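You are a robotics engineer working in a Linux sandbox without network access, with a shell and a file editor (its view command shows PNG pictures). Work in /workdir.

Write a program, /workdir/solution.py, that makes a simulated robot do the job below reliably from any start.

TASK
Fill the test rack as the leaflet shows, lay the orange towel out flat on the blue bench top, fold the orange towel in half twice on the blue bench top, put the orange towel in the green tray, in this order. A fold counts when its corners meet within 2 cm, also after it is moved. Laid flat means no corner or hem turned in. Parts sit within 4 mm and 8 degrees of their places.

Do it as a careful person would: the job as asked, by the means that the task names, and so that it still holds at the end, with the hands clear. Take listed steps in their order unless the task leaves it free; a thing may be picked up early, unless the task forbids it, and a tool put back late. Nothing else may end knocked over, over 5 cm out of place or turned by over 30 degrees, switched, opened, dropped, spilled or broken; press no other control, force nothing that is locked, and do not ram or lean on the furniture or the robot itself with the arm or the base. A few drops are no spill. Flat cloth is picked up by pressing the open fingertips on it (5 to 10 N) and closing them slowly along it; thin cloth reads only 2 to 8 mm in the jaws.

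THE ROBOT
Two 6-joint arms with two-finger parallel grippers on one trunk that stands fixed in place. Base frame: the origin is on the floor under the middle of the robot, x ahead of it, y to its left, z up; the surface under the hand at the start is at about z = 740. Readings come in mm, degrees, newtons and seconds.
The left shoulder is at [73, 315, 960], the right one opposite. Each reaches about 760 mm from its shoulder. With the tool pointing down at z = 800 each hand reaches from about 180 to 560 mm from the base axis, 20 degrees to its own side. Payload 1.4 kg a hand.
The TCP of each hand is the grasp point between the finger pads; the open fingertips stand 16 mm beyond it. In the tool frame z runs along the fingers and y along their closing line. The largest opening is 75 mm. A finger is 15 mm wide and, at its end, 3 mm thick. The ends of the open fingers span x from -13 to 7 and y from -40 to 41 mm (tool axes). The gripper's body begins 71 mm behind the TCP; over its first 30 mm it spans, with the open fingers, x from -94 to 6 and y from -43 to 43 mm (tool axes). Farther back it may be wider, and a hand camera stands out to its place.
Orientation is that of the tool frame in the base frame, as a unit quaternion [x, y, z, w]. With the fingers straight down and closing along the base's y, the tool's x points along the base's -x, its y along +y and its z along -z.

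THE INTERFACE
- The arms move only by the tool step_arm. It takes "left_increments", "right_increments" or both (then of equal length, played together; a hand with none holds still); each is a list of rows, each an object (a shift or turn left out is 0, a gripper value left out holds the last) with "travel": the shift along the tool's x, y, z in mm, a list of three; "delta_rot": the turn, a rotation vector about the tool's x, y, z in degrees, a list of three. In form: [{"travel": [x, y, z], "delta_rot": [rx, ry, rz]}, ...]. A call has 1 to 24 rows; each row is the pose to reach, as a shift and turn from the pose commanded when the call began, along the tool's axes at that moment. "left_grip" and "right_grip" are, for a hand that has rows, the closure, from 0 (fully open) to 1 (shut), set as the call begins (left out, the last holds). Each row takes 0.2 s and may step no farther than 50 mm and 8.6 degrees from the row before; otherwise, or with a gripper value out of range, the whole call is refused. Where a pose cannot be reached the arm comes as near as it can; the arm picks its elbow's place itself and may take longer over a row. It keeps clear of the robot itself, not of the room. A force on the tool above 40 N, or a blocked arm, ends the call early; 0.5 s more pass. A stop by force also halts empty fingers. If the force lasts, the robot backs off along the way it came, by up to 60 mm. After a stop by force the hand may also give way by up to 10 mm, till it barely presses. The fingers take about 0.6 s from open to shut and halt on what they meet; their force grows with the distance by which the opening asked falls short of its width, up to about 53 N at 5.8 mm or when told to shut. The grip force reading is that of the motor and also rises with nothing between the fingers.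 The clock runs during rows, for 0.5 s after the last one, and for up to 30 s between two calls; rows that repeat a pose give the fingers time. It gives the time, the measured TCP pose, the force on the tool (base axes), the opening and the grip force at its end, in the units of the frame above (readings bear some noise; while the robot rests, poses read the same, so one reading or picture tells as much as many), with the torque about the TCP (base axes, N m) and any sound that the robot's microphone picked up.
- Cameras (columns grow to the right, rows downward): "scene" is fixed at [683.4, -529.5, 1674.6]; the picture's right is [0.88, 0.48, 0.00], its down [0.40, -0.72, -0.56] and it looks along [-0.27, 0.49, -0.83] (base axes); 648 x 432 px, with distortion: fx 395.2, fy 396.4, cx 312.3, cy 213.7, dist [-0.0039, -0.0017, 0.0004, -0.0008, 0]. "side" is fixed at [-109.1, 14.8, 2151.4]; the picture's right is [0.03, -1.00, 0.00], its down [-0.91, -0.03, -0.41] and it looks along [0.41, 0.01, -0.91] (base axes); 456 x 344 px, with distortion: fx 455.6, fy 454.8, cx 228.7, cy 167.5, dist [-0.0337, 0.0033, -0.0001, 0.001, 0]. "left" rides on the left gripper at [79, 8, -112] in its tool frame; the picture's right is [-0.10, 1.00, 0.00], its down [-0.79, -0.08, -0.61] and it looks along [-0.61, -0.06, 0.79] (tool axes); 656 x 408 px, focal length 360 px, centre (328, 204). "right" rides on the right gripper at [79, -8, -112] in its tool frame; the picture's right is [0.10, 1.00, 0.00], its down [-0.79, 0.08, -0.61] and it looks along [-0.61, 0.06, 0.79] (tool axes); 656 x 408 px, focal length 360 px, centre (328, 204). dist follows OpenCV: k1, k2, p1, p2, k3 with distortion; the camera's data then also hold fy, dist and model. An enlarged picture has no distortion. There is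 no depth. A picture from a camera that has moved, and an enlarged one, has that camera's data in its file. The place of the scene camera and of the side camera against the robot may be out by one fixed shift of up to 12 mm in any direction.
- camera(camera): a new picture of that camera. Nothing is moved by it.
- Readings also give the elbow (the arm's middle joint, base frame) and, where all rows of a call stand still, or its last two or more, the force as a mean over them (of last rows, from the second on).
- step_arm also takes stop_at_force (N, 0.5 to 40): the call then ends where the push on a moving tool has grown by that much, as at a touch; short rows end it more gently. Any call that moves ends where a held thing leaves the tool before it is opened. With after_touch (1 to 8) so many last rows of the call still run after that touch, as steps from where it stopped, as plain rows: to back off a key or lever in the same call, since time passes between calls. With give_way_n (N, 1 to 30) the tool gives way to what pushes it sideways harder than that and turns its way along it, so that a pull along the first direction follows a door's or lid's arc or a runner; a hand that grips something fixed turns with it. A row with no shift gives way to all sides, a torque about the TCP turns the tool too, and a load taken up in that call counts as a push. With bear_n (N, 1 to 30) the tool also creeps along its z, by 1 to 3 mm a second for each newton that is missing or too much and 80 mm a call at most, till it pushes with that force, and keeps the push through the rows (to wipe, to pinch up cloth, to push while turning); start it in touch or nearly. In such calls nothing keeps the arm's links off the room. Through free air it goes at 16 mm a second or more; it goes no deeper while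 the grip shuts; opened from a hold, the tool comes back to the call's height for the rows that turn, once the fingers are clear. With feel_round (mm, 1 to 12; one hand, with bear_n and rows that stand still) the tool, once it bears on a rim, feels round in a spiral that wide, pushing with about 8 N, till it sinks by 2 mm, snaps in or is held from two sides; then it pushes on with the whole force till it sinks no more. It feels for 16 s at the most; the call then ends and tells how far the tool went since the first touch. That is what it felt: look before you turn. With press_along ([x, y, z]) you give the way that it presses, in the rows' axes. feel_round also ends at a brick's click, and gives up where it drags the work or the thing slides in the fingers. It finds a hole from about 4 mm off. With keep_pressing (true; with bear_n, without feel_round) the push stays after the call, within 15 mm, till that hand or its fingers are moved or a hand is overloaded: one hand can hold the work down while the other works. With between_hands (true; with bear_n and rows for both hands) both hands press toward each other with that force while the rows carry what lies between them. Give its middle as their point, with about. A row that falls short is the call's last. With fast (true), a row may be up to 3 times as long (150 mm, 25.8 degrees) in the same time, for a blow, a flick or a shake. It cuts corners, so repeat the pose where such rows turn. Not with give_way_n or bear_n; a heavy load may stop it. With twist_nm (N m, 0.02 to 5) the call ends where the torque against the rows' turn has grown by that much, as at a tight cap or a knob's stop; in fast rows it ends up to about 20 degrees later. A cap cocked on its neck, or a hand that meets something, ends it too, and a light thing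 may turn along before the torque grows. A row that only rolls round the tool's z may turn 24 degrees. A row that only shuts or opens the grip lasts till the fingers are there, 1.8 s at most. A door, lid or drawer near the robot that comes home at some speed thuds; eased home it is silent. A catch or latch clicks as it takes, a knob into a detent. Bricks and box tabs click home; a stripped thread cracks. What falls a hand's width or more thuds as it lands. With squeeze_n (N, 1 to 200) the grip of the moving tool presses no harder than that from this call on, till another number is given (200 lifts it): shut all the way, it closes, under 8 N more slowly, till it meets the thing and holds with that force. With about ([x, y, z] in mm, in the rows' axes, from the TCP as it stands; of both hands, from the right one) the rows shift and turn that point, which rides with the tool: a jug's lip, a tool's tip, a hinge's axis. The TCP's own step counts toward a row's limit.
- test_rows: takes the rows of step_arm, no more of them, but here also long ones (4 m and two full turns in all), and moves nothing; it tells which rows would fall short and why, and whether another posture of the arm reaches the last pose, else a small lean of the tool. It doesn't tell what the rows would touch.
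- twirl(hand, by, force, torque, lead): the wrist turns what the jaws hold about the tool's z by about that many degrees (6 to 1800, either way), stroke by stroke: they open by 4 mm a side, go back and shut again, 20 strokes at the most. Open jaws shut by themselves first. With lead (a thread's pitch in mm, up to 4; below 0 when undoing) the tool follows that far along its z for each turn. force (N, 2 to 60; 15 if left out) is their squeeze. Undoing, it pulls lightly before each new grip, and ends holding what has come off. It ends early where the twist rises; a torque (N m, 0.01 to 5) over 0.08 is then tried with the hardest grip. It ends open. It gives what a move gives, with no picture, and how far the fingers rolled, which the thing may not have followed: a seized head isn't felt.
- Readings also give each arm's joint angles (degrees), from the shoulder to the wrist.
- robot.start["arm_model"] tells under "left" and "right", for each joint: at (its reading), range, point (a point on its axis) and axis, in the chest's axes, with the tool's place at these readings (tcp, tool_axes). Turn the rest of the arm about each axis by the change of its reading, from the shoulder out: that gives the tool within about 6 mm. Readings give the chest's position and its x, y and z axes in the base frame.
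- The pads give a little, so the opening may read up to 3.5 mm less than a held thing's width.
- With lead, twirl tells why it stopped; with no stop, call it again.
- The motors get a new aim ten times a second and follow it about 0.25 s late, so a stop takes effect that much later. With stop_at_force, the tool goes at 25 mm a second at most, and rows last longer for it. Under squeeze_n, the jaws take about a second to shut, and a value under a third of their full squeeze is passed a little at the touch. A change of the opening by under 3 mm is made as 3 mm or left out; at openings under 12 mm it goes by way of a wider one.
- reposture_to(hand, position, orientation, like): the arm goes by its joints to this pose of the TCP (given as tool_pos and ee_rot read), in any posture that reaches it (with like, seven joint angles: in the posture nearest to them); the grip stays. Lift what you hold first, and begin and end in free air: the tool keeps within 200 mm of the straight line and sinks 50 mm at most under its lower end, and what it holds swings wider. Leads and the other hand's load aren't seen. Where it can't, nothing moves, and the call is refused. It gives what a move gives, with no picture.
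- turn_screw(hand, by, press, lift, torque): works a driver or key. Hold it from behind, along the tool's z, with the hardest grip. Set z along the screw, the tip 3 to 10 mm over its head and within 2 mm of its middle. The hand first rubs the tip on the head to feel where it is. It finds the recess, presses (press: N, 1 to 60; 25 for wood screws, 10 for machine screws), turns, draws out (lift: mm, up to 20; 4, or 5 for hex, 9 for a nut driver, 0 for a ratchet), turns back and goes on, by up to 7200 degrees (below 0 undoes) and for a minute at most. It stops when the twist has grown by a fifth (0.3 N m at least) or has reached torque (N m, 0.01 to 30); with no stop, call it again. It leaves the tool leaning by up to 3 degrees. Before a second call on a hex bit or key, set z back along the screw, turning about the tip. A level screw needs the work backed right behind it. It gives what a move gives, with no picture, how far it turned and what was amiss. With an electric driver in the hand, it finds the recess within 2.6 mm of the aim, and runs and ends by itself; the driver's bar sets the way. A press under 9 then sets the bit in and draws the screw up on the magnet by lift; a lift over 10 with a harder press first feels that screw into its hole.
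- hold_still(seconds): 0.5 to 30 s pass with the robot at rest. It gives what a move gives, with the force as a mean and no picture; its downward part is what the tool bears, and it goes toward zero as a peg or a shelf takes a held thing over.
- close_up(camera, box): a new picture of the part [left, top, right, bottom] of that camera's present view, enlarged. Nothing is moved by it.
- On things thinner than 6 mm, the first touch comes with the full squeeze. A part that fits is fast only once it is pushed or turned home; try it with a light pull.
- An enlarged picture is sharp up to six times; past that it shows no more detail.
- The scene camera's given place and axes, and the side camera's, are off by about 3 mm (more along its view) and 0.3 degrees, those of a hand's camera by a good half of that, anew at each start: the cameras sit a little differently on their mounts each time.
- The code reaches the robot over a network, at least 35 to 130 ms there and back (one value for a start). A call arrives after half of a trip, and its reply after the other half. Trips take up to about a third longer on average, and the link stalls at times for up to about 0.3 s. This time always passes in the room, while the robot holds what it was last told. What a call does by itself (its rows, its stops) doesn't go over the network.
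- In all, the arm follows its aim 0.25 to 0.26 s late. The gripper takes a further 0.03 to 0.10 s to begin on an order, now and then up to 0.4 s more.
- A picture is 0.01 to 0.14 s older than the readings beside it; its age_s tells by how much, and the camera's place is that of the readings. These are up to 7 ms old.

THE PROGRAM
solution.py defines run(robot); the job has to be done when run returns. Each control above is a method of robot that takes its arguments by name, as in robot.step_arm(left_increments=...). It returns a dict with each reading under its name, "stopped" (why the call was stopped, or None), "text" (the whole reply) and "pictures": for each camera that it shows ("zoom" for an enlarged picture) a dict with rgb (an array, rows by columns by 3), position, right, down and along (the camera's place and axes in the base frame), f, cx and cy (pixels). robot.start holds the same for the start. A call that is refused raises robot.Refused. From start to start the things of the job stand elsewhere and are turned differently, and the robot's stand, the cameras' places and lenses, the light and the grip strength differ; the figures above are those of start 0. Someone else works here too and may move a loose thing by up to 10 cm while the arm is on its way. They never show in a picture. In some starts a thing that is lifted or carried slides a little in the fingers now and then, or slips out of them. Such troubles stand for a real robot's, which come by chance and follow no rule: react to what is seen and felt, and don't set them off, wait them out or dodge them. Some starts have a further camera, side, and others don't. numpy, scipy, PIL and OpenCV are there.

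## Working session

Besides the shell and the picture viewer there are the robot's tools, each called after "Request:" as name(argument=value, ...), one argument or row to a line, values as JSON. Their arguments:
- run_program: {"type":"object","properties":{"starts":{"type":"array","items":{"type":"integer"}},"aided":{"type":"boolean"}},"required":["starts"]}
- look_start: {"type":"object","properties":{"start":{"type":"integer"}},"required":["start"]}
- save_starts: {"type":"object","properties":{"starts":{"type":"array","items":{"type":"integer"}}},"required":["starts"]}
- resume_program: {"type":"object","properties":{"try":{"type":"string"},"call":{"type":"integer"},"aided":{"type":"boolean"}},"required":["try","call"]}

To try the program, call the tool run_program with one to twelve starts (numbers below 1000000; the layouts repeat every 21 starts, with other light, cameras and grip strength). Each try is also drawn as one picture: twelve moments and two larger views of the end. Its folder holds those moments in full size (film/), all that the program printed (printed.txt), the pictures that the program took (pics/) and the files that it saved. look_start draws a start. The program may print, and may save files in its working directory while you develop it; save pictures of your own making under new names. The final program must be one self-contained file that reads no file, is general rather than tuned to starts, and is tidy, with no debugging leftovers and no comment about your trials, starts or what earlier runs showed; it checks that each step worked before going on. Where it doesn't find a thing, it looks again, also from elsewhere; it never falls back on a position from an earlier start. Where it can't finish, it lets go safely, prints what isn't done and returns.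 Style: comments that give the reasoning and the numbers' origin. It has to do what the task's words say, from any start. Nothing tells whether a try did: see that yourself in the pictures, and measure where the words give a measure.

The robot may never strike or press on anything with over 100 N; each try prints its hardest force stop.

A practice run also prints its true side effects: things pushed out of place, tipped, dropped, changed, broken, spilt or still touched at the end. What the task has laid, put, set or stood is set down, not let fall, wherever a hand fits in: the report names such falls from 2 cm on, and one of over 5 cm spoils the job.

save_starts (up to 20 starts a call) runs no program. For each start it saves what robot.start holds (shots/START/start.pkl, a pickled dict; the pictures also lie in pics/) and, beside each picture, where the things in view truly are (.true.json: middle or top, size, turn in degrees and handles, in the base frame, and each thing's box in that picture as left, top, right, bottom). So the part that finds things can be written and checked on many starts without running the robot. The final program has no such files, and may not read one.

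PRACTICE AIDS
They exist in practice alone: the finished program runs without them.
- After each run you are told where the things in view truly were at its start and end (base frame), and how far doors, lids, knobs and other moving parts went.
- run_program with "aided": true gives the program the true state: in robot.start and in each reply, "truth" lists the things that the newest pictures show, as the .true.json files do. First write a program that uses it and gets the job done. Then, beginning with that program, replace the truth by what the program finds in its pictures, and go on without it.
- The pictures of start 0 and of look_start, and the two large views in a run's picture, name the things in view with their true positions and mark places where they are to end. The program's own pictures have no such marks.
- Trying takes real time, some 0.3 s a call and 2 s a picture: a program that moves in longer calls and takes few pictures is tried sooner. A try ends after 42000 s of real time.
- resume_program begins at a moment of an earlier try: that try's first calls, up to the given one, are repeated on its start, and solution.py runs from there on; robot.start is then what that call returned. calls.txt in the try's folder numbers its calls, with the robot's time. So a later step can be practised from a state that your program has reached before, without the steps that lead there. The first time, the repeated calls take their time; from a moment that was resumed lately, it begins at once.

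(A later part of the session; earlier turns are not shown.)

Request:
run_program(
  starts=[197,199,200,201,202,203,204,205,206,207,208,209],
  aided=true,
)

```text
start 197: the program ran to its end; ended at 1937 s after 952 calls; force stops 0; side effects: kit acidity on the floor; kit vial on the floor; kit ammonia on the floor; kit vial on the floor; kit nitrite on the floor; kit vial on the floor; picture: runs/054_start197/film.png
truly, at the start (base frame, mm): acidity test bottle middle [499.0, 165.0, 776.0], turned -43.0 degrees; sample vial middle [479.0, 270.0, 770.0], turned -167.0 degrees; ammonia test bottle middle [425.0, 250.0, 776.0], turned 99.0 degrees; sample vial middle [388.0, 361.0, 770.0], turned -110.0 degrees; nitrite test bottle middle [464.0, 405.0, 776.0], turned -126.0 degrees; sample vial middle [349.0, 227.0, 770.0], turned -14.0 degrees; sample cup middle [438.0, 125.0, 765.0], turned 31.0 degrees; orange towel middle [647.0, 346.0, 761.0], its own corners [[647.0, 380.0, 743.0], [723.0, 279.0, 743.0], [654.0, 245.0, 773.0], [550.0, 420.0, 743.0]], 28% lying open; blue bench top top [665.0, 40.0, 740.0], turned -90.0 degrees; green tray top [580.0, -300.0, 744.0], turned -90.0 degrees; test rack middle [395.0, -280.0, 754.0], turned -90.0 degrees
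truly, at the end (base frame, mm): ammonia test bottle middle [187.0, 524.0, 13.0], turned 152.0 degrees; sample vial middle [143.0, 648.0, 10.0], turned 170.0 degrees; orange towel middle [575.0, -314.0, 757.0], its own corners [[502.0, -212.0, 753.0], [502.0, -228.0, 752.0], [513.0, -230.0, 747.0], [503.0, -231.0, 768.0]], 27% lying open; blue bench top top [665.0, 40.0, 740.0], turned -90.0 degrees; green tray top [580.0, -300.0, 744.0], turned -90.0 degrees; test rack middle [395.0, -280.0, 754.0], turned -90.0 degrees

start 199: the program ran to its end; ended at 1945 s after 939 calls; force stops 0; side effects: kit acidity on the floor; kit vial on the floor; kit ammonia on the floor; kit nitrite on the floor; kit vial on the floor; kit cup on the floor; picture: runs/054_start199/film.png
truly, at the start (base frame, mm): acidity test bottle middle [225.0, 126.0, 776.0], turned -117.0 degrees; sample vial middle [259.0, 460.0, 770.0], turned 159.0 degrees; ammonia test bottle middle [340.0, 409.0, 776.0], turned -32.0 degrees; sample vial middle [253.0, 317.0, 770.0], turned 8.0 degrees; nitrite test bottle middle [441.0, 515.0, 776.0], turned 59.0 degrees; sample vial middle [461.0, 207.0, 770.0], turned 161.0 degrees; sample cup middle [351.0, 296.0, 765.0], turned 107.0 degrees; orange towel middle [511.0, 342.0, 761.0], its own corners [[515.0, 373.0, 743.0], [585.0, 258.0, 743.0], [536.0, 230.0, 759.0], [428.0, 428.0, 743.0]], 29% lying open; blue bench top top [565.0, 40.0, 740.0], turned -90.0 degrees; green tray top [480.0, -300.0, 744.0], turned -90.0 degrees; test rack middle [295.0, -280.0, 754.0], turned -90.0 degrees; towel tray middle [480.0, -300.0, 755.0], turned -90.0 degrees
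truly, at the end (base frame, mm): sample vial middle [267.0, 316.0, 750.0], turned 14.0 degrees; orange towel middle [488.0, 107.0, 748.0], its own corners [[548.0, 348.0, 754.0], [395.0, 2.0, 743.0], [573.0, -76.0, 743.0], [326.0, 201.0, 749.0]], 55% lying open; blue bench top top [565.0, 40.0, 740.0], turned -90.0 degrees; green tray top [480.0, -313.0, 744.0], turned -89.0 degrees; test rack middle [295.0, -280.0, 754.0], turned -90.0 degrees; towel tray middle [480.0, -313.0, 755.0], turned -89.0 degrees

start 200: the program ran to its end; ended at 2022 s after 999 calls; force stops 0; side effects: kit acidity on the floor; kit vial on the floor; kit ammonia on the floor; kit vial on the floor; kit vial on the floor; kit cup on the floor; picture: runs/054_start200/film.png
truly, at the start (base frame, mm): acidity test bottle middle [374.0, 316.0, 776.0], turned 13.0 degrees; sample vial middle [373.0, 114.0, 770.0], turned 168.0 degrees; ammonia test bottle middle [458.0, 459.0, 776.0], turned -105.0 degrees; sample vial middle [318.0, 105.0, 770.0], turned -90.0 degrees; nitrite test bottle middle [405.0, 507.0, 776.0], turned -1.0 degrees; sample vial middle [412.0, 453.0, 770.0], turned -168.0 degrees; sample cup middle [451.0, 156.0, 765.0], turned -17.0 degrees; orange towel middle [582.0, 343.0, 762.0], its own corners [[586.0, 371.0, 743.0], [564.0, 222.0, 743.0], [576.0, 238.0, 752.0], [510.0, 436.0, 743.0]], 29% lying open; blue bench top top [615.0, -10.0, 740.0], turned -90.0 degrees; green tray top [530.0, -350.0, 744.0], turned -90.0 degrees; test rack middle [345.0, -330.0, 754.0], turned -90.0 degrees
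truly, at the end (base frame, mm): nitrite test bottle middle [405.0, 507.0, 776.0], turned -1.0 degrees; orange towel middle [519.0, -361.0, 757.0], its own corners [[459.0, -273.0, 747.0], [451.0, -274.0, 765.0], [451.0, -258.0, 757.0], [452.0, -267.0, 753.0]], 28% lying open; blue bench top top [615.0, -10.0, 740.0], turned -90.0 degrees; green tray top [526.0, -356.0, 744.0], turned -91.0 degrees; test rack middle [345.0, -330.0, 754.0], turned -90.0 degrees; towel tray middle [526.0, -356.0, 755.0], turned -91.0 degrees

start 201: the program ran to its end; ended at 2048 s after 1027 calls; force stops 1, the hardest at 40 N; side effects: kit acidity on the floor; kit vial on the floor; kit ammonia on the floor; kit vial on the floor; kit nitrite on the floor; kit vial on the floor; picture: runs/054_start201/film.png
truly, at the start (base frame, mm): acidity test bottle middle [566.0, 479.0, 776.0], turned 95.0 degrees; sample vial middle [382.0, 255.0, 770.0], turned 153.0 degrees; ammonia test bottle middle [399.0, 174.0, 776.0], turned 38.0 degrees; sample vial middle [401.0, 448.0, 770.0], turned -33.0 degrees; nitrite test bottle middle [462.0, 390.0, 776.0], turned 133.0 degrees; sample vial middle [422.0, 112.0, 770.0], turned 82.0 degrees; sample cup middle [368.0, 332.0, 765.0], turned 14.0 degrees; orange towel middle [604.0, 329.0, 763.0], its own corners [[602.0, 363.0, 743.0], [685.0, 265.0, 743.0], [619.0, 227.0, 776.0], [503.0, 399.0, 743.0]], 27% lying open; blue bench top top [665.0, 40.0, 740.0], turned -90.0 degrees; green tray top [580.0, -300.0, 744.0], turned -90.0 degrees; test rack middle [395.0, -280.0, 754.0], turned -90.0 degrees
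truly, at the end (base frame, mm): ammonia test bottle middle [368.0, 288.0, 13.0], turned 1.0 degrees; nitrite test bottle middle [1095.0, 2644.0, 13.0], turned -115.0 degrees; orange towel middle [457.0, 77.0, 744.0], its own corners [[319.0, -118.0, 743.0], [314.0, 271.0, 745.0], [584.0, 274.0, 745.0], [542.0, -97.0, 747.0]], 96% lying open; blue bench top top [665.0, 40.0, 740.0], turned -90.0 degrees; green tray top [579.0, -301.0, 744.0], turned -90.0 degrees; test rack middle [395.0, -280.0, 754.0], turned -90.0 degrees

start 202: the program ran to its end; ended at 1876 s after 901 calls; force stops 2, the hardest at 40 N; side effects: kit acidity on the floor; kit nitrite on the floor; picture: runs/054_start202/film.png
truly, at the start (base frame, mm): acidity test bottle middle [400.0, 319.0, 776.0], turned -92.0 degrees; sample vial middle [218.0, 647.0, 770.0], turned 97.0 degrees; ammonia test bottle middle [263.0, 638.0, 776.0], turned 92.0 degrees; sample vial middle [317.0, 596.0, 770.0], turned 66.0 degrees; nitrite test bottle middle [266.0, 244.0, 776.0], turned 164.0 degrees; sample vial middle [194.0, 238.0, 770.0], turned 86.0 degrees; sample cup middle [279.0, 416.0, 765.0], turned -15.0 degrees; orange towel middle [446.0, 458.0, 762.0], its own corners [[443.0, 495.0, 743.0], [523.0, 397.0, 744.0], [455.0, 357.0, 777.0], [343.0, 534.0, 743.0]], 27% lying open; blue bench top top [515.0, 190.0, 740.0], turned -90.0 degrees; green tray top [430.0, -150.0, 744.0], turned -90.0 degrees; test rack middle [245.0, -130.0, 754.0], turned -90.0 degrees; towel tray middle [430.0, -150.0, 755.0], turned -90.0 degrees
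truly, at the end (base frame, mm): acidity test bottle middle [-64.0, 724.0, 13.0], turned 18.0 degrees; sample vial middle [181.0, 758.0, 750.0], turned 133.0 degrees; ammonia test bottle middle [326.0, 764.0, 753.0], turned -129.0 degrees; sample vial middle [189.0, 640.0, 750.0], turned 164.0 degrees; nitrite test bottle middle [-261.0, 627.0, 13.0], turned 146.0 degrees; sample vial middle [194.0, 238.0, 770.0], turned 86.0 degrees; sample cup middle [228.0, 410.0, 765.0], turned -7.0 degrees; orange towel middle [361.0, 209.0, 747.0], its own corners [[307.0, 2.0, 745.0], [295.0, 397.0, 745.0], [308.0, 414.0, 751.0], [319.0, 19.0, 749.0]], 49% lying open; blue bench top top [515.0, 190.0, 740.0], turned -90.0 degrees; green tray top [430.0, -151.0, 744.0], turned -90.0 degrees; test strip pack middle [230.0, -845.0, 756.0], turned -89.0 degrees; barley pellet pack middle [315.0, -845.0, 759.0], turned -89.0 degrees; liner patch pack middle [400.0, -845.0, 753.0], turned -91.0 degrees

start 203: the program ran to its end; ended at 1960 s after 980 calls; force stops 0; side effects: kit acidity on the floor; kit ammonia on the floor; kit vial on the floor; kit nitrite on the floor; kit vial on the floor; kit cup on the floor; picture: runs/054_start203/film.png
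truly, at the start (base frame, mm): acidity test bottle middle [353.0, 457.0, 776.0], turned 111.0 degrees; sample vial middle [449.0, 605.0, 770.0], turned -144.0 degrees; ammonia test bottle middle [464.0, 219.0, 776.0], turned 105.0 degrees; sample vial middle [423.0, 321.0, 770.0], turned 82.0 degrees; nitrite test bottle middle [329.0, 140.0, 776.0], turned -63.0 degrees; sample vial middle [387.0, 553.0, 770.0], turned -111.0 degrees; sample cup middle [334.0, 255.0, 765.0], turned 17.0 degrees; orange towel middle [586.0, 375.0, 762.0], its own corners [[586.0, 407.0, 743.0], [651.0, 301.0, 744.0], [578.0, 271.0, 775.0], [493.0, 462.0, 743.0]], 27% lying open; blue bench top top [615.0, 90.0, 740.0], turned -90.0 degrees; green tray top [530.0, -250.0, 744.0], turned -90.0 degrees; test rack middle [345.0, -230.0, 754.0], turned -90.0 degrees; towel tray middle [530.0, -250.0, 755.0], turned -90.0 degrees
truly, at the end (base frame, mm): sample vial middle [449.0, 605.0, 770.0], turned -144.0 degrees; ammonia test bottle middle [185.0, 542.0, 13.0], turned 168.0 degrees; sample vial middle [428.0, 121.0, 10.0], turned 97.0 degrees; nitrite test bottle middle [257.0, 177.0, 13.0], turned 13.0 degrees; sample cup middle [502.0, 534.0, 17.0], turned 70.0 degrees; orange towel middle [408.0, 60.0, 755.0], its own corners [[402.0, -104.0, 743.0], [451.0, 135.0, 770.0], [439.0, 149.0, 775.0], [398.0, -107.0, 749.0]], 33% lying open; green tray top [530.0, -250.0, 744.0], turned -90.0 degrees; test rack middle [345.0, -230.0, 754.0], turned -90.0 degrees

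start 204: the program ran to its end; ended at 1760 s after 872 calls; force stops 1, the hardest at 40 N; side effects: kit acidity on the floor; kit vial on the floor; kit nitrite on the floor; kit cup on the floor; picture: runs/054_start204/film.png
truly, at the start (base frame, mm): acidity test bottle middle [340.0, 272.0, 776.0], turned 50.0 degrees; sample vial middle [314.0, 338.0, 770.0], turned -66.0 degrees; ammonia test bottle middle [279.0, 594.0, 776.0], turned 131.0 degrees; sample vial middle [269.0, 452.0, 770.0], turned -9.0 degrees; nitrite test bottle middle [334.0, 125.0, 776.0], turned -17.0 degrees; sample vial middle [285.0, 493.0, 770.0], turned 62.0 degrees; sample cup middle [333.0, 210.0, 765.0], turned -168.0 degrees; orange towel middle [501.0, 398.0, 760.0], its own corners [[521.0, 438.0, 743.0], [544.0, 318.0, 744.0], [457.0, 282.0, 743.0], [441.0, 516.0, 743.0]], 30% lying open; blue bench top top [565.0, 40.0, 740.0], turned -90.0 degrees; green tray top [480.0, -300.0, 744.0], turned -90.0 degrees; test rack middle [295.0, -280.0, 754.0], turned -90.0 degrees
truly, at the end (base frame, mm): acidity test bottle middle [266.0, 653.0, 13.0], turned 6.0 degrees; ammonia test bottle middle [279.0, 594.0, 776.0], turned 131.0 degrees; sample vial middle [285.0, 493.0, 770.0], turned 63.0 degrees; orange towel middle [469.0, -304.0, 756.0], its own corners [[401.0, -210.0, 752.0], [394.0, -208.0, 761.0], [397.0, -226.0, 765.0], [399.0, -220.0, 747.0]], 27% lying open; blue bench top top [565.0, 40.0, 740.0], turned -90.0 degrees; green tray top [480.0, -300.0, 744.0], turned -90.0 degrees; test rack middle [295.0, -280.0, 754.0], turned -90.0 degrees; towel tray middle [480.0, -300.0, 755.0], turned -90.0 degrees

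start 205: the program ran to its end; ended at 1962 s after 979 calls; force stops 0; side effects: kit acidity on the floor; kit vial on the floor; kit ammonia on the floor; kit vial on the floor; kit cup on the floor; picture: runs/054_start205/film.png
truly, at the start (base frame, mm): acidity test bottle middle [298.0, 209.0, 776.0], turned -50.0 degrees; sample vial middle [296.0, 142.0, 770.0], turned 97.0 degrees; ammonia test bottle middle [365.0, 426.0, 776.0], turned -80.0 degrees; sample vial middle [258.0, 400.0, 770.0], turned 90.0 degrees; nitrite test bottle middle [294.0, 582.0, 776.0], turned -147.0 degrees; sample vial middle [311.0, 481.0, 770.0], turned -57.0 degrees; sample cup middle [262.0, 305.0, 765.0], turned -43.0 degrees; orange towel middle [517.0, 315.0, 761.0], its own corners [[515.0, 346.0, 742.0], [581.0, 241.0, 744.0], [508.0, 213.0, 772.0], [423.0, 399.0, 743.0]], 28% lying open; blue bench top top [565.0, 40.0, 740.0], turned -90.0 degrees; green tray top [480.0, -300.0, 744.0], turned -90.0 degrees; test rack middle [295.0, -280.0, 754.0], turned -90.0 degrees
truly, at the end (base frame, mm): sample vial middle [266.0, 423.0, 750.0], turned 87.0 degrees; nitrite test bottle middle [294.0, 582.0, 776.0], turned -147.0 degrees; sample cup middle [275.0, 406.0, 17.0], turned -3.0 degrees; orange towel middle [479.0, -309.0, 756.0], its own corners [[410.0, -231.0, 766.0], [419.0, -217.0, 747.0], [408.0, -202.0, 751.0], [416.0, -217.0, 762.0]], 27% lying open; blue bench top top [565.0, 40.0, 740.0], turned -90.0 degrees; green tray top [480.0, -301.0, 744.0], turned -90.0 degrees; test rack middle [295.0, -280.0, 754.0], turned -90.0 degrees; towel tray middle [480.0, -301.0, 755.0], turned -90.0 degrees

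start 206: the program ran to its end; ended at 1879 s after 925 calls; force stops 0; side effects: kit vial on the floor; kit ammonia on the floor; kit vial on the floor; kit nitrite on the floor; kit vial on the floor; picture: runs/054_start206/film.png
truly, at the start (base frame, mm): acidity test bottle middle [520.0, 427.0, 776.0], turned -41.0 degrees; sample vial middle [289.0, 486.0, 770.0], turned 70.0 degrees; ammonia test bottle middle [396.0, 317.0, 776.0], turned -81.0 degrees; sample vial middle [363.0, 187.0, 770.0], turned 166.0 degrees; nitrite test bottle middle [435.0, 438.0, 776.0], turned -155.0 degrees; sample vial middle [306.0, 429.0, 770.0], turned 145.0 degrees; sample cup middle [378.0, 125.0, 765.0], turned 15.0 degrees; orange towel middle [568.0, 288.0, 762.0], its own corners [[568.0, 323.0, 743.0], [645.0, 220.0, 743.0], [572.0, 188.0, 771.0], [470.0, 364.0, 743.0]], 28% lying open; blue bench top top [615.0, -10.0, 740.0], turned -90.0 degrees; green tray top [530.0, -350.0, 744.0], turned -90.0 degrees; test rack middle [345.0, -330.0, 754.0], turned -90.0 degrees
truly, at the end (base frame, mm): acidity test bottle middle [520.0, 427.0, 776.0], turned -41.0 degrees; sample vial middle [175.0, 576.0, 10.0], turned 142.0 degrees; sample vial middle [289.0, 1037.0, 10.0], turned 163.0 degrees; nitrite test bottle middle [167.0, 482.0, 13.0], turned 164.0 degrees; sample cup middle [286.0, 300.0, 757.0], turned -40.0 degrees; orange towel middle [507.0, 98.0, 750.0], its own corners [[384.0, 65.0, 743.0], [608.0, 279.0, 751.0], [512.0, 106.0, 743.0], [568.0, -126.0, 755.0]], 41% lying open; blue bench top top [615.0, -10.0, 740.0], turned -90.0 degrees; green tray top [530.0, -350.0, 744.0], turned -90.0 degrees; test rack middle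 [345.0, -330.0, 754.0], turned -90.0 degrees; towel tray middle [530.0, -350.0, 755.0], turned -90.0 degrees

start 207: the program ran to its end; ended at 1723 s after 852 calls; force stops 0; side effects: kit acidity on the floor; kit vial on the floor; kit ammonia on the floor; kit vial on the floor; kit vial on the floor; kit cup on the floor; picture: runs/054_start207/film.png
truly, at the start (base frame, mm): acidity test bottle middle [408.0, 515.0, 776.0], turned 158.0 degrees; sample vial middle [406.0, 271.0, 770.0], turned 151.0 degrees; ammonia test bottle middle [314.0, 493.0, 776.0], turned 141.0 degrees; sample vial middle [326.0, 124.0, 770.0], turned -47.0 degrees; nitrite test bottle middle [450.0, 612.0, 776.0], turned -42.0 degrees; sample vial middle [379.0, 457.0, 770.0], turned -139.0 degrees; sample cup middle [303.0, 329.0, 765.0], turned -88.0 degrees; orange towel middle [567.0, 361.0, 760.0], its own corners [[576.0, 396.0, 743.0], [616.0, 278.0, 743.0], [535.0, 243.0, 747.0], [502.0, 466.0, 743.0]], 31% lying open; blue bench top top [615.0, 90.0, 740.0], turned -90.0 degrees; green tray top [530.0, -250.0, 744.0], turned -90.0 degrees; test rack middle [345.0, -230.0, 754.0], turned -90.0 degrees; towel tray middle [530.0, -250.0, 755.0], turned -90.0 degrees
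truly, at the end (base frame, mm): acidity test bottle middle [268.0, 615.0, 12.0], turned -168.0 degrees; sample vial middle [-99.0, 284.0, 10.0], turned -56.0 degrees; sample vial middle [192.0, 707.0, 10.0], turned 95.0 degrees; nitrite test bottle middle [450.0, 612.0, 776.0], turned -42.0 degrees; sample vial middle [286.0, 674.0, 10.0], turned 82.0 degrees; sample cup middle [243.0, 660.0, 28.0], turned -96.0 degrees; orange towel middle [440.0, 93.0, 750.0], its own corners [[307.0, -89.0, 743.0], [294.0, 272.0, 743.0], [568.0, 294.0, 743.0], [581.0, -103.0, 743.0]], 95% lying open; blue bench top top [615.0, 90.0, 740.0], turned -90.0 degrees; green tray top [291.0, 116.0, 744.0], turned -14.0 degrees; test rack middle [345.0, -230.0, 754.0], turned -90.0 degrees

start 208: the program ran to its end; ended at 2036 s after 1011 calls; force stops 0; side effects: kit acidity on the floor; kit vial on the floor; kit ammonia on the floor; kit vial on the floor; kit nitrite on the floor; kit vial on the floor; picture: runs/054_start208/film.png
truly, at the start (base frame, mm): acidity test bottle middle [490.0, 496.0, 776.0], turned -177.0 degrees; sample vial middle [392.0, 472.0, 770.0], turned -17.0 degrees; ammonia test bottle middle [471.0, 264.0, 776.0], turned 117.0 degrees; sample vial middle [351.0, 121.0, 770.0], turned 71.0 degrees; nitrite test bottle middle [371.0, 365.0, 776.0], turned 150.0 degrees; sample vial middle [424.0, 349.0, 770.0], turned -2.0 degrees; sample cup middle [328.0, 184.0, 765.0], turned -134.0 degrees; orange towel middle [639.0, 321.0, 760.0], its own corners [[654.0, 358.0, 743.0], [688.0, 242.0, 744.0], [605.0, 206.0, 745.0], [582.0, 435.0, 743.0]], 30% lying open; blue bench top top [665.0, 40.0, 740.0], turned -90.0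 degrees; green tray top [580.0, -300.0, 744.0], turned -90.0 degrees; test rack middle [395.0, -280.0, 754.0], turned -90.0 degrees
truly, at the end (base frame, mm): orange towel middle [575.0, 105.0, 756.0], its own corners [[539.0, -81.0, 744.0], [547.0, 150.0, 770.0], [668.0, 247.0, 745.0], [590.0, -60.0, 749.0]], 29% lying open; blue bench top top [665.0, 40.0, 740.0], turned -90.0 degrees; green tray top [578.0, -302.0, 744.0], turned -91.0 degrees; test rack middle [395.0, -280.0, 754.0], turned -90.0 degrees

start 209: the program ran to its end; ended at 2158 s after 1093 calls; force stops 0; side effects: kit acidity on the floor; kit vial on the floor; kit ammonia on the floor; kit vial on the floor; kit nitrite on the floor; kit vial on the floor; picture: runs/054_start209/film.png
truly, at the start (base frame, mm): acidity test bottle middle [363.0, 465.0, 776.0], turned -35.0 degrees; sample vial middle [244.0, 227.0, 770.0], turned -47.0 degrees; ammonia test bottle middle [278.0, 282.0, 776.0], turned -157.0 degrees; sample vial middle [458.0, 202.0, 770.0], turned 73.0 degrees; nitrite test bottle middle [321.0, 383.0, 776.0], turned 82.0 degrees; sample vial middle [354.0, 161.0, 770.0], turned -18.0 degrees; sample cup middle [277.0, 129.0, 765.0], turned -179.0 degrees; orange towel middle [489.0, 398.0, 762.0], its own corners [[485.0, 433.0, 743.0], [576.0, 349.0, 744.0], [510.0, 301.0, 769.0], [385.0, 462.0, 743.0]], 27% lying open; blue bench top top [565.0, 40.0, 740.0], turned -90.0 degrees; green tray top [480.0, -300.0, 744.0], turned -90.0 degrees; test rack middle [295.0, -280.0, 754.0], turned -90.0 degrees; towel tray middle [480.0, -300.0, 755.0], turned -90.0 degrees
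truly, at the end (base frame, mm): orange towel middle [470.0, -304.0, 756.0], its own corners [[409.0, -214.0, 747.0], [401.0, -219.0, 766.0], [402.0, -204.0, 756.0], [405.0, -209.0, 751.0]], 27% lying open; blue bench top top [565.0, 40.0, 740.0], turned -90.0 degrees; green tray top [479.0, -301.0, 744.0], turned -90.0 degrees; test rack middle [295.0, -280.0, 754.0], turned -90.0 degrees; towel tray middle [479.0, -301.0, 755.0], turned -90.0 degrees
```

```bash
cd /workdir; ls; ls tries 2>/dev/null | tail -15; wc -l src/*; python3 tools/m8.py 054 2>&1 | tail -60
```

```text
__pycache__
build.sh
exp
final_047.py
pics
runs
shots
solution.py
src
src_016
src_017
src_034
src_041
src_043
src_045
src_046
src_047
src_051
src_052
src_053
start0
tools
v
   171 src/00_head.py
   257 src/10_vision.py
   284 src/20_motion.py
    66 src/30_calibrate.py
   149 src/40_items.py
   369 src/50_bench.py
   279 src/60_rack.py
   424 src/70_cloth.py
   251 src/80_towel.py
   277 src/85_fold.py
    77 src/90_run.py
  2604 total
+1 45  8 A 197:881  [154, 404] L[-11, 2] R[-9, 0] w8.1 b1 => [[-11, 2], [-9, 17], [-6, 0]] 19 seen [17.3, 20.0] [147, 220]
+1 45  8 A 208:431  [149, 405] L[-12, 2] R[-15, 1] w8.2 b1 => [[-10, 2], [-11, 18], [-11, 4]] 21 seen [13.2, 15.1] [146, 220]
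+1 45  8 B 200:510  [153, 410] L[-4, 5] R[-4, 4] w10.8 b1 => [[-4, 4], [-5, 12], [-8, -7]] 19 seen [17.5, 16.5] [149, 216]
+1 45  8 B 201:579  [158, 413] L[23, 18] R[-9, 16] w6.6 b1 => [[23, 19], [-1, -13], [-1, -13]] 40 seen [39.8, 43.4] [150, 222]
+1 45  8 B 202:657  [149, 411] L[4, 11] R[-6, 12] w7.2 b1 => [[6, 9], [2, 20], [0, 5]] 20 seen [18.4, 17.5, 16.8] [151, 215]
+1 45  8 B 208:743  [148, 405] L[-5, 8] R[-7, 8] w11.6 b1 => [[-4, 7], [-4, 16], [-3, 0]] 16 seen [13.6, 17.1] [147, 217]
+1 45 17 A 199:296  [150, 408] L[-1, 3] R[-6, 6] w11.0 b1 => [[-1, 3], [-5, 4], [0, -8]] 13 seen [11.7, 15.5] [147, 211]
+1 45 17 A 200:932  [157, 408] L[-9, 5] R[-7, 2] w7.9 b1 => [[-10, 5], [-10, 13], [-9, 1]] 16 seen [12.0, 14.6] [148, 216]
+1 45 17 A 201:201  [152, 407] L[-8, 7] R[-5, 4] w9.4 b1 => [[-7, 7], [-11, 10], [-3, -2]] 15 seen [15.3, 14.4, 15.5] [149, 211]
+1 45 17 A 202:203  [144, 406] L[-2, 5] R[-2, 6] w11.0 b1 => [[-2, 4], [5, 12], [2, -2]] 14 seen [13.3, 13.3] [147, 213]
+1 45 17 A 203:197  [147, 406] L[-5, 2] R[-3, 2] w8.2 b1 => [[-5, 2], [-3, 7], [-5, -10]] 17 seen [14.9, 16.2] [151, 209]
+1 45 17 A 204:433  [150, 408] L[-3, 3] R[-5, 5] w10.0 b1 => [[-3, 4], [-3, 6], [-3, -6]] 12 seen [12.0, 13.6] [146, 213]
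+1 45 17 A 205:373  [151, 407] L[-4, 2] R[-8, 5] w8.4 b1 => [[-4, 2], [-3, 7], [0, -9]] 16 seen [14.3, 11.7] [146, 210]
+1 45 17 A 205:628  [152, 407] L[-9, 3] R[-5, 3] w8.4 b1 => [[-9, 3], [-8, 5], [-6, -10]] 15 seen [14.6, 12.2] [146, 211]
+1 45 17 A 207:201  [156, 407] L[-8, 2] R[-8, 5] w8.1 b1 => [[-10, 3], [-10, 7], [-4, -9]] 17 seen [15.8, 19.4] [152, 211]
+1 45 17 A 209:1023 [151, 410] L[-8, 3] R[-3, 2] w7.4 b1 => [[-7, 3], [-8, 7], [-9, -8]] 15 seen [14.1, 15.5] [146, 213]
+1 45 17 A 209:201  [151, 407] L[-7, 5] R[-9, 4] w10.3 b1 => [[-7, 5], [-8, 8], [-5, -6]] 14 seen [12.0, 13.6] [147, 209]
+1 45 17 A 209:438  [152, 407] L[-16, 1] R[-42, -10] w7.4 b1 => [[-15, 1], [-20, 4], [-24, -18]] 30 seen [22.4, 20.4] [149, 215]
+1 45 17 A 209:741  [149, 408] L[-8, 3] R[-6, 4] w11.0 b1 => [[-7, 3], [-6, 10], [-8, -6]] 16 seen [14.9, 13.4] [142, 215]
+1 45 17 B 197:578  [152, 415] L[6, 16] R[-2, 15] the first fold has not worked; it covers [15
+1 45 17 B 199:560  [151, 419] L[2, 20] R[-13, 22] the first fold has not worked; it covers [15
+1 45 17 B 200:387  [149, 419] L[9, 18] R[-10, 21] the first fold has not worked; it covers [14
+1 45 17 B 201:454  [151, 424] L[21, 26] R[-9, 27] the first fold has not worked; it covers [15
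+1 45 17 B 202:422  [152, 415] L[13, 16] R[-1, 18] the first fold has not worked; it covers [15
+1 45 17 B 202:868  [151, 414] L[13, 16] R[12, 18] w5.8 the left hand does not catch both layers
+1 45 17 B 203:600  [148, 411] L[2, 14] R[-2, 11] w7.3 b2 => [[2, 10], [4, 11], [-2, -5]] 17 seen [14.3, 15.7] [149, 212]
+1 45 17 B 203:842  [149, 413] L[5, 15] R[-9, 14] w8.6 b1 => [[8, 9], [-1, 10], [3, -6]] 16 seen [15.2, 14.0] [150, 211]
+1 45 17 B 204:794  [146, 411] L[1, 15] R[-12, 15] w7.6 b1 => [[2, 13], [-3, 12], [2, -7]] 20 seen [21.1, 22.6] [147, 213]
+1 45 17 B 205:890  [152, 411] L[-35, 21] R[15, 11] w9.3 b1 => [[-32, 15], [-25, 0], [-34, -6]] 35 seen [20.1, 30.1] [153, 214]
+1 45 17 B 206:466  [156, 393] L[-14, 6] R[0, 7] the first fold has not worked; it covers [15
+1 45 17 B 206:695  [153, 413] L[3, 18] R[10, 13] w6.8 b1 => [[3, 13], [2, 11], [-1, -5]] 18 seen [16.8, 21.4] [149, 212]
+1 45 17 B 208:252  [150, 417] L[9, 17] R[-13, 16] the first fold has not worked; it covers [15
+1 45 17 B 208:615  [148, 417] L[2, 19] R[4, 22] the first fold has not worked; it covers [14
```

```bash
cd /workdir; cat src/85_fold.py src/90_run.py
```

```text
# ------------------------------------------------------------------ folding

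CORNERS_MEET = 20.5     # the brief's 2 cm; the pictures make the gap a little larger than it is
LONGEST_STRIP = 414     # the towel's length, the outline's 7 mm of blur, and layers 12 mm apart
REFOLDING = 700         # the time it takes to lay out and fold the towel anew


def steady_poses(bench, hand, *stations):
    """Poses for a pinch and for the stations after it, each a spot and the way the hand is
    turned.  All have the same least lean that reaches them: a change would twist the towel."""
    arm = bench.rig.arms[hand]
    for lean in range(0, 45, 2):
        poses = [touching(spot, turned @ tool_axes(0, lean)) for spot, turned in stations]
        needed = poses + [shifted(poses[0], -give(hand, poses[0], PRESS) * UP), look_from(poses[0])]
        if all(arm.reaches(pose, 1.5) for pose in needed):
            return poses
    raise Trouble(f"the {hand} hand can't reach the towel where it lies")


def check_unmoved(shift):
    if norm(shift) > 25:
        raise Trouble("the towel is not where it was seen")


def hem_spot(outline, first, second):
    """The spot 22 mm inside the middle of a short hem, which may be bowed, and the turn
    that faces the towel.  The hem's corners are near two points, given clockwise.
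    The spot lies 3 mm into the far half: as the lower layer, it has the longer way round."""
    first, second = outline.tip(first)[0], outline.tip(second)[0]
    along, middle = unit(second - first), (first + second) / 2 + [3, 0]
    inward = along[::-1] * [1, -1]
    hem = outline.border[norm(outline.border - middle) < 60]
    if not len(hem):
        raise Trouble("the towel's hem is not straight")
    hem = hem[abs((hem - middle) @ along).argmin()]
    say("hem", first, second, "bow", round((hem - middle) @ inward), "true", np.int32(tw()["own_corners"]).tolist())  # DEV
    return flat(middle + ((hem - middle) @ inward + 22) * inward, BENCH_Z + LAYER), rot_z(heading(inward))


def fold_lengthwise(bench, place, outline):
    """Lift the flat towel by the middles of its short hems and lay it down with the fold
    ahead.  Its own weight brings the corners together.  The strip is laid far enough to
    the left for the left hand to reach its right end."""
    spots, poses, ends = {}, {}, {}
    for hand, corners in zip(SIDE, outline.corners().reshape(2, 2, 2)):
        view = look_at_spot(bench, hand, *steady_poses(bench, hand, hem_spot(outline, *corners)))
        spot, facing = hem_spot(view, *corners)
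        check_unmoved(spot - hem_spot(outline, *corners)[0])
        # Pinched askew, the upper layer comes to lie some 5 mm to the left.  In the second fold the lower
        # layer is the outer one, whose way is longer by pi layers, 19 mm; this shares that between its ends.
        spots[hand] = spot, rot_z(8 if bench.too_askew else 17) @ facing
    gap = norm(spots["left"][0] - spots["right"][0]) + 4
    for hand, side in SIDE.items():
        end = flat([place[0] + 20, max(place[1], 95) + side * gap / 2], BENCH_Z + 20)
        poses[hand], ends[hand] = steady_poses(bench, hand, spots[hand], (end, rot_z(-90 * side)))
    if len(pinch(bench, poses, 56)) < 2:
        raise Trouble("the hands do not catch the towel's hems")
    # Where the strip bends onto the bench, the inner layer is pushed out by the bend's angle times its
    # thickness, 10 mm for a right angle.  With the fingers pointing back, that angle is smaller.
    hang(bench, ends, X, 135, 190, tilt=45, step=20)
    say("TILT", 1, 45, 8 if bench.too_askew else 17, [round(np.degrees(np.arcsin(-arm.goal[1][0, 2]))) for arm in bench.rig.arms.values()])  # DEV
    draw_out(bench, ends, X, 135, 190, tilt=45)
    let_go(bench, list(SIDE), 56)
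    outline = look_over(bench, 2)
    bench.too_askew = outline.rectangle()[1][1] >= LONGEST_STRIP    # with one side up, it shifts three times as far
    return outline


def arch(start, end, parts):
    """Stations of the left hand on a half ellipse, 120 mm high.  That is lower than the
    half strip is long, so the other half is never lifted."""
    return [{"left": shifted(blend(start, end, (1 - np.cos(angle)) / 2), 120 * np.sin(angle) * UP)}
            for angle in np.pi * parts]


def strip_corner(bench, corner, facing, side):
    """Where the strip's near edge meets its left (side 1) or right end (-1), measured
    from close by.  The layers lie a little apart; the outermost edges count."""
    view = look_at_spot(bench, "left", *steady_poses(bench, "left", (corner + facing @ [10, -10 * side, 0], facing)), 3)
    tip = flat(view.tip(corner[:2])[0], corner[2])
    check_unmoved(tip - corner)
    close = (flat(view.border, corner[2]) - tip)[norm(view.border - tip[:2]) < 25] @ facing
    seen = tip + facing @ [close[:, 0].min() + 1, side * ((side * close[:, 1]).max() - 1), 0]
    say("corner", corner[:2], seen[:2], "true", np.int32(tw()["own_corners"]).tolist(), *pairs())  # DEV
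    return seen


def over_strip(corner, facing, short, height, inset=70):
    """A spot over the strip, so far short of a corner, on its middle line unless another inset is given."""
    return flat(corner + facing @ [inset, -short, 0], BENCH_Z + height)


def brush_open(bench, corner, facing, strokes):
    """Turn the rolled end over with shut fingers.  Each stroke has its inset and height."""
    for inset, height in strokes:
        first, *rest = ({"left": pose} for pose in steady_poses(bench, "left", *(
            (over_strip(corner, facing, short, z, inset), facing) for short, z in ((161, 80), (158, height), (60, height), (30, 80)))))
        if norm(first["left"][0] - bench.rig.arms["left"].goal[0]) > 200:
            bench.travel("left", first["left"], 0)
        carry(bench, first, free=False, left_grip=1)
        carry(bench, *rest, step=15, free=False)
        say("brushed", *stack())  # DEV
    return look_over(bench, 4)


def fold_across(bench, place, outline):
    """Turn the strip's right end over onto its left end, like a page.

    The hand stays upright, so the end arrives rolled back under the fingers.  It is set
    down short, where the new fold still stands in a loop, and drawn on until that is taut.
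    Brushed open, the corners then lie 83 mm beyond the fingers (measured in pictures)."""
    rig = bench.rig
    lying, turning = flat(outline.corners()[[0, 3]], BENCH_Z + 2 * LAYER)
    facing = rot_z(heading(lying - turning) - 90)
    lying, turning = strip_corner(bench, lying, facing, 1), strip_corner(bench, turning, facing, -1)
    facing = rot_z(heading(lying - turning) - 90)
    # The pleat in the jaws draws the strip along by about 25 mm.
    start, end, _ = steady_poses(bench, "left", *((spot, facing) for spot in (
        over_strip(turning, facing, -44, 2 * LAYER), over_strip(lying, facing, 141, 44), over_strip(lying, facing, 60, 30))))
    if not pinch(bench, {"left": start}, 56, 9) or rig.arms["left"].width < THICK:
        raise Trouble("the left hand does not catch both layers")
    carry(bench, *arch(start, end, np.linspace(0.05, 0.6, 11)), step=30, free=False)
    # Turned a little, the camera sees where the lying end has got to.  If its
    # corner is out of the picture, the tip that shows is a point of the same hem.
    top = rig.arms["left"].goal
    carry(bench, {"left": touching(fingertips_of(top), rot_z(20) @ top[1])}, free=False)
    drawn = (flat(Outline(bench, 3).add(rig.look("left"), in_the_open=True).tip(lying[:2])[0]) - lying) @ facing
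    note("top")  # DEV
    lying = lying + facing @ np.clip(drawn, [-12, -40, 0], [-2, -5, 0])
    say("lying", drawn[:2], lying[:2], "true", np.int32(tw()["own_corners"]).tolist())  # DEV

    def over(short, height):
        return {"left": touching(over_strip(lying, facing, short, height, 71), end[1])}

    carry(bench, *arch(start, over(116, 44)["left"], np.linspace(0.6, 1, 9)), step=30, free=False)
    carry(bench, over(95, 38), over(79, 35), step=15, free=False)
    check_pinch(rig, ["left"])
    rig.grip(["left"], MAX_OPENING, 2, squeeze_n=200)
    carry(bench, over(79, 80), free=False)
    snap("hook")  # DEV
    DEV["lying"] = lying  # DEV
    # The four layers are 24 mm high, the rolled end 40 to 48 mm.  Strokes that press on
    # the layers may drag the whole packet, so they come second, as does one for the corner.
    outline = brush_open(bench, lying, facing, [(67, 27)])
    for strokes in ([(67, 24)], [(30, 23)], [(67, 21)]):
        say("crossed", outline.is_crossed())  # DEV
        if not (outline.is_crossed() and outline.is_rectangle()):
            break
        outline = brush_open(bench, flat(box_corners(*outline.rectangle())[0]), outline.rectangle()[0][1], strokes)
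    return outline


# Opening and tilt of the right hand as one finger pins the packet, 21 mm up, while the
# other slides along the bench and under the fold; last, the jaws shut on the four layers.
SCOOP = (60, 20), (48, 26), (38, 34), (29, 46), (8, 46)
# The fingertips' way in the tray's frame, and the hand's tilt: in line early, so that the packet
# trails straight; over the rim; on until its tail has dropped in; and down with the fold.
INTO_TRAY = (295, 34, 0), (215, 38, 0), (150, 80, 0), (80, 80, 0), (0, 56, 0), (-78, 36, 0), (-68, 28, 46)


def move_packet(bench, place, outline):
    """Take the packet by its second fold and draw it over the rim into the tray.

    A plain pinch would draw the layers over one another, and so would letting them hang.
    So the hand scoops, and then stands upright: the lowest layer, outermost in the bend,
    is then the only taut one, and the others ride on it."""
    if not see_tray(bench):
        raise Trouble("the tray is not to be seen")
    rig, tray, box = bench.rig, bench.tray[0], outline.rectangle()[0]

    def stations(view):
        local = placed(inverse(box), flat(view.border))
        pin = placed(box, [0, local[abs(local[:, 0]) < 12, 1].min(initial=0) + 38, 21])
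        turns = [box[1] @ rot_x(tilt) for _, tilt in SCOOP]
        return [(pin - opening / 2 * turned[:, 1], turned) for (opening, _), turned in zip(SCOOP, turns)]

    seen = stations(look_at_spot(bench, "right", *steady_poses(bench, "right", stations(outline)[0]), 2))
    check_unmoved((seen[0][0] - stations(outline)[0][0]) / 2)     # from afar, the high fold seems farther out
    say("pin", stations(outline)[0][0], seen[0][0], "in tray frame", placed(inverse(tray), seen[-1][0]))  # DEV
    way = [(placed(tray, [0, y, z]), tray[1] @ rot_x(tilt)) for y, z, tilt in INTO_TRAY]
    poses = steady_poses(bench, "right", *seen, way[-1])
    scoop, upright = poses[:len(SCOOP)], way[-1][1].T @ poses[-1][1]
    press(bench, {"right": scoop[0]}, 4, right_grip=1 - SCOOP[0][0] / MAX_OPENING)
    # The sliding finger would jam if it still bore on the bench when it lies flatter.
    sunk = rig.arms["right"].goal[0] - scoop[0][0]
    for pose, (opening, _), part in zip(scoop[1:], SCOOP[1:], (0.9, 0.7, 0.4)):
        carry(bench, {"right": shifted(pose, part * sunk)}, free=False, right_grip=1 - opening / MAX_OPENING)
        say("tips", [np.int32(placed(rig.arms["right"].pose, FINGER_END + [0, s * opening / 2, 0]) - flat(seen[-1][0])).tolist() for s in (-1, 1)], rig.arms["right"].force)  # DEV
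    snap("scooped")  # DEV
    carry(bench, {"right": scoop[-1]}, free=False, right_grip=1, squeeze_n=45)
    rig.grip(["right"], 0, 3)
    snap("shut")  # DEV
    check_pinch(rig, ["right"])
    DEV["mid"] = tray[0] + [0, 100, 60]  # DEV
    way = [(flat(seen[-1][0], BENCH_Z + 34) + 6 * box[1][:, 1], box[1])] + way
    way = [{"right": touching(spot, turned @ upright)} for spot, turned in way]
    carry(bench, way[0], step=25, free=False)
    say("upright", np.int32(np.degrees(np.arcsin(rig.arms["right"].goal[1][:2, 2]))), np.int32(np.degrees(np.arcsin(way[0]["right"][1][:2, 2]))))  # DEV
    carry(bench, *way[1:3], step=25, free=False)
    snap("drawn")  # DEV
    carry(bench, *way[3:5], step=25, free=False)
    snap("rim")  # DEV
    carry(bench, *way[5:], step=25, free=False)
    snap("laid")  # DEV
    let_go(bench, ["right"], 45)
    see_tray(bench)
    return look_over(bench, 6)


def has_shape(outline, sides, slack):
    """Whether the towel fills a rectangle with about these sides that lies across the robot's front."""
    box, seen = outline.rectangle()
    return (abs(seen - sides) < slack).all() and abs(heading(box[1][:, 0])) < 25 and outline.is_rectangle()


def corner_gap(picture, corner):
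    """How far the top layer's corner lies from the farthest one that shows under it.  `corner` is
    the pose of the packet's near left corner; the top layer ends at the first dark hem."""
    plan = grid((-25, 125), (-150, 25), 1)

    def orange(layers):
        pixels = picture.project(placed(corner, flat(plan, layers * LAYER)))
        return pixels, sample(picture.colours["orange"], pixels) > 0.5

    pixels, cloth = orange(4.5)
    pieces = ndimage.label(ndimage.distance_transform_edt(cloth & ~dark_lines(picture, pixels, 11)) > 3)[0]
    middle = pieces[norm(plan - [100, -125]) < 20]
    if not middle.any():
        return np.inf
    top = plan[pieces == np.bincount(middle[middle > 0]).argmax()]
    top = top[(top @ [-1, 1]).argmax()] + [-1, 1]       # the hem's line hides its very tip
    under = plan[ndimage.binary_erosion(largest_patch(orange(2.5)[1]), iterations=2)]
    DEV["top"] = top  # DEV
    return max(norm(under[(under @ way).argmax()] - top) for way in ([-2, 1], [-1, 1], [-1, 2]))


def corners_meet(bench, outline, hand):
    """Look at the packet's four corners from close by and from outside, where the hems show
    best.  Without the time to fold it anew, a packet is taken as it is."""
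    box, sides = outline.rectangle()
    corner = flat(box_corners(box, sides)[0]), box[1]
    steep(bench, hand, corner)  # DEV
    for lean, yaw in itertools.product((0, 10, 20, 28), (-45, -20, -70)):
        pose = look_from(touching(corner[0], tool_axes(yaw, lean)))
        if bench.rig.arms[hand].reaches(pose, 2) and bench.room(hand, pose) > 10:
            break
    else:
        print("The folded towel's corners can't be seen from close by.")
        return True
    bench.travel(hand, pose, MAX_OPENING)
    gap = corner_gap(bench.rig.look(hand), corner)
    note("gap", corner=corner)  # DEV
    say("GAP", hand, yaw, lean, round(gap, 1), *stack())  # DEV
    bench.park(hand)
    print(f"The folded towel's corners lie {gap:.0f} mm apart.")
    if gap >= CORNERS_MEET and not in_time(bench, REFOLDING):
        print("Not done: bringing them within 2 cm.  There is no time to fold it anew.")
        return True
    return gap < CORNERS_MEET


def is_strip(bench, outline):
    """The fold is round and the strip comes to lie bowed, which makes it wider than half the
    towel.  It is longer or wider still if its layers have slid over one another."""
    return has_shape(outline, [153, LONGEST_STRIP - 10], [11, 10])


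def is_packet(bench, outline):
    return (has_shape(outline, [151, 211], [10, 14]) and not outline.is_crossed()
            and bench.tray_distance(flat(outline.cells)).min() > 20 and corners_meet(bench, outline, "left"))


def is_in_tray(bench, outline):
    """The second fold stands higher than the rest, so it seems to lie up to 20 mm farther out than it does."""
    inside = abs(placed(inverse(bench.tray[0]), flat(outline.border))[:, :2] + [0, 10]) < TRAY_HALF + [4, 10]
    return has_shape(outline, [156, 218], [15, 19]) and inside.all() and corners_meet(bench, outline, "right")

# ------------------------------------------------------------------ the job

# Each step with its check; a step starts from the towel's outline and returns the new one.
TOWEL_STEPS = [("laying the towel flat", spread_towel, lambda bench, outline: lies_flat(outline)),
               ("the first fold", fold_lengthwise, is_strip),
               ("the second fold", fold_across, is_packet),
               ("putting the towel in the tray", move_packet, is_in_tray)]


def do_towel(bench, undone):
    """Go through the towel's steps.  One that fails is repeated if the towel still
    lies as it did before; otherwise the towel is laid out anew."""
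    see_tray(bench)
    place, outline = work_place(bench), None
    say("place", place)  # DEV
    done = repeats = 0
    while done < len(TOWEL_STEPS):
        undone[:] = [name for name, _, _ in TOWEL_STEPS[done:]]
        if not done and not in_time(bench):
            raise Trouble("the time is up")
        try:
            if outline is None:
                outline = look_over(bench, 2 ** max(done - 1, 0))
                if done and not TOWEL_STEPS[done - 1][2](bench, outline):
                    done = repeats = 0
            name, step, check = TOWEL_STEPS[done]
            DEV.update(mid=place + 60 * UP, **choose(done))  # DEV
            say("STEP", name)  # DEV
            outline = step(bench, place, outline)
            report_step(bench, outline, done, place)  # DEV
            if not check(bench, outline):
                raise Trouble(f"{name} has not worked; it covers {outline.rectangle()[1].round()} mm")
            print(f"Done after {bench.rig.reply['time']:.0f} s: {name}.")
            done, repeats = done + 1, 0
        except Trouble as trouble:
            print(f"Trying again: {trouble}.")
            say("TROUBLE", trouble)  # DEV
            put_down(bench, place)
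            outline, repeats = None, repeats + 1
            if repeats > 3 and not done:
                raise
            if repeats > 3:
                done = repeats = 0
    undone.clear()


def run(robot):
    bench, undone = Bench(Rig(robot)), ["filling the rack"] + [name for name, _, _ in TOWEL_STEPS]
    DEV.update(rig=bench.rig, t0=time.time(), bench=bench)  # DEV
    try:
        try:
            bench.get_ready()
        except Trouble as trouble:
            print(f"Trying again: {trouble}.")
            bench.get_ready()
        say("rack", bench.rack[0], *[arm.errors for arm in bench.rig.arms.values()])  # DEV
        fill_rack(bench)
        undone.pop(0)
        keep("racked")  # DEV
        do_towel(bench, undone)
        undone.append("checking the rack")
        bench.review_rack()
        if len(bench.racked) < len(STEPS):
            fill_rack(bench)
        undone.clear()
    except Trouble as trouble:
        print(f"Giving up: {trouble}.  Not done: {', '.join(undone)}.")
        say("GIVE UP", trouble)  # DEV
        if undone[0] in (name for name, _, _ in TOWEL_STEPS):
            put_down(bench, work_place(bench))
        with contextlib.suppress(Trouble):
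            free_hands(bench)
    for hand in SIDE:
        with contextlib.suppress(Trouble):
            bench.park(hand)
    say("END", undone)  # DEV
    return bench  # DEV
```

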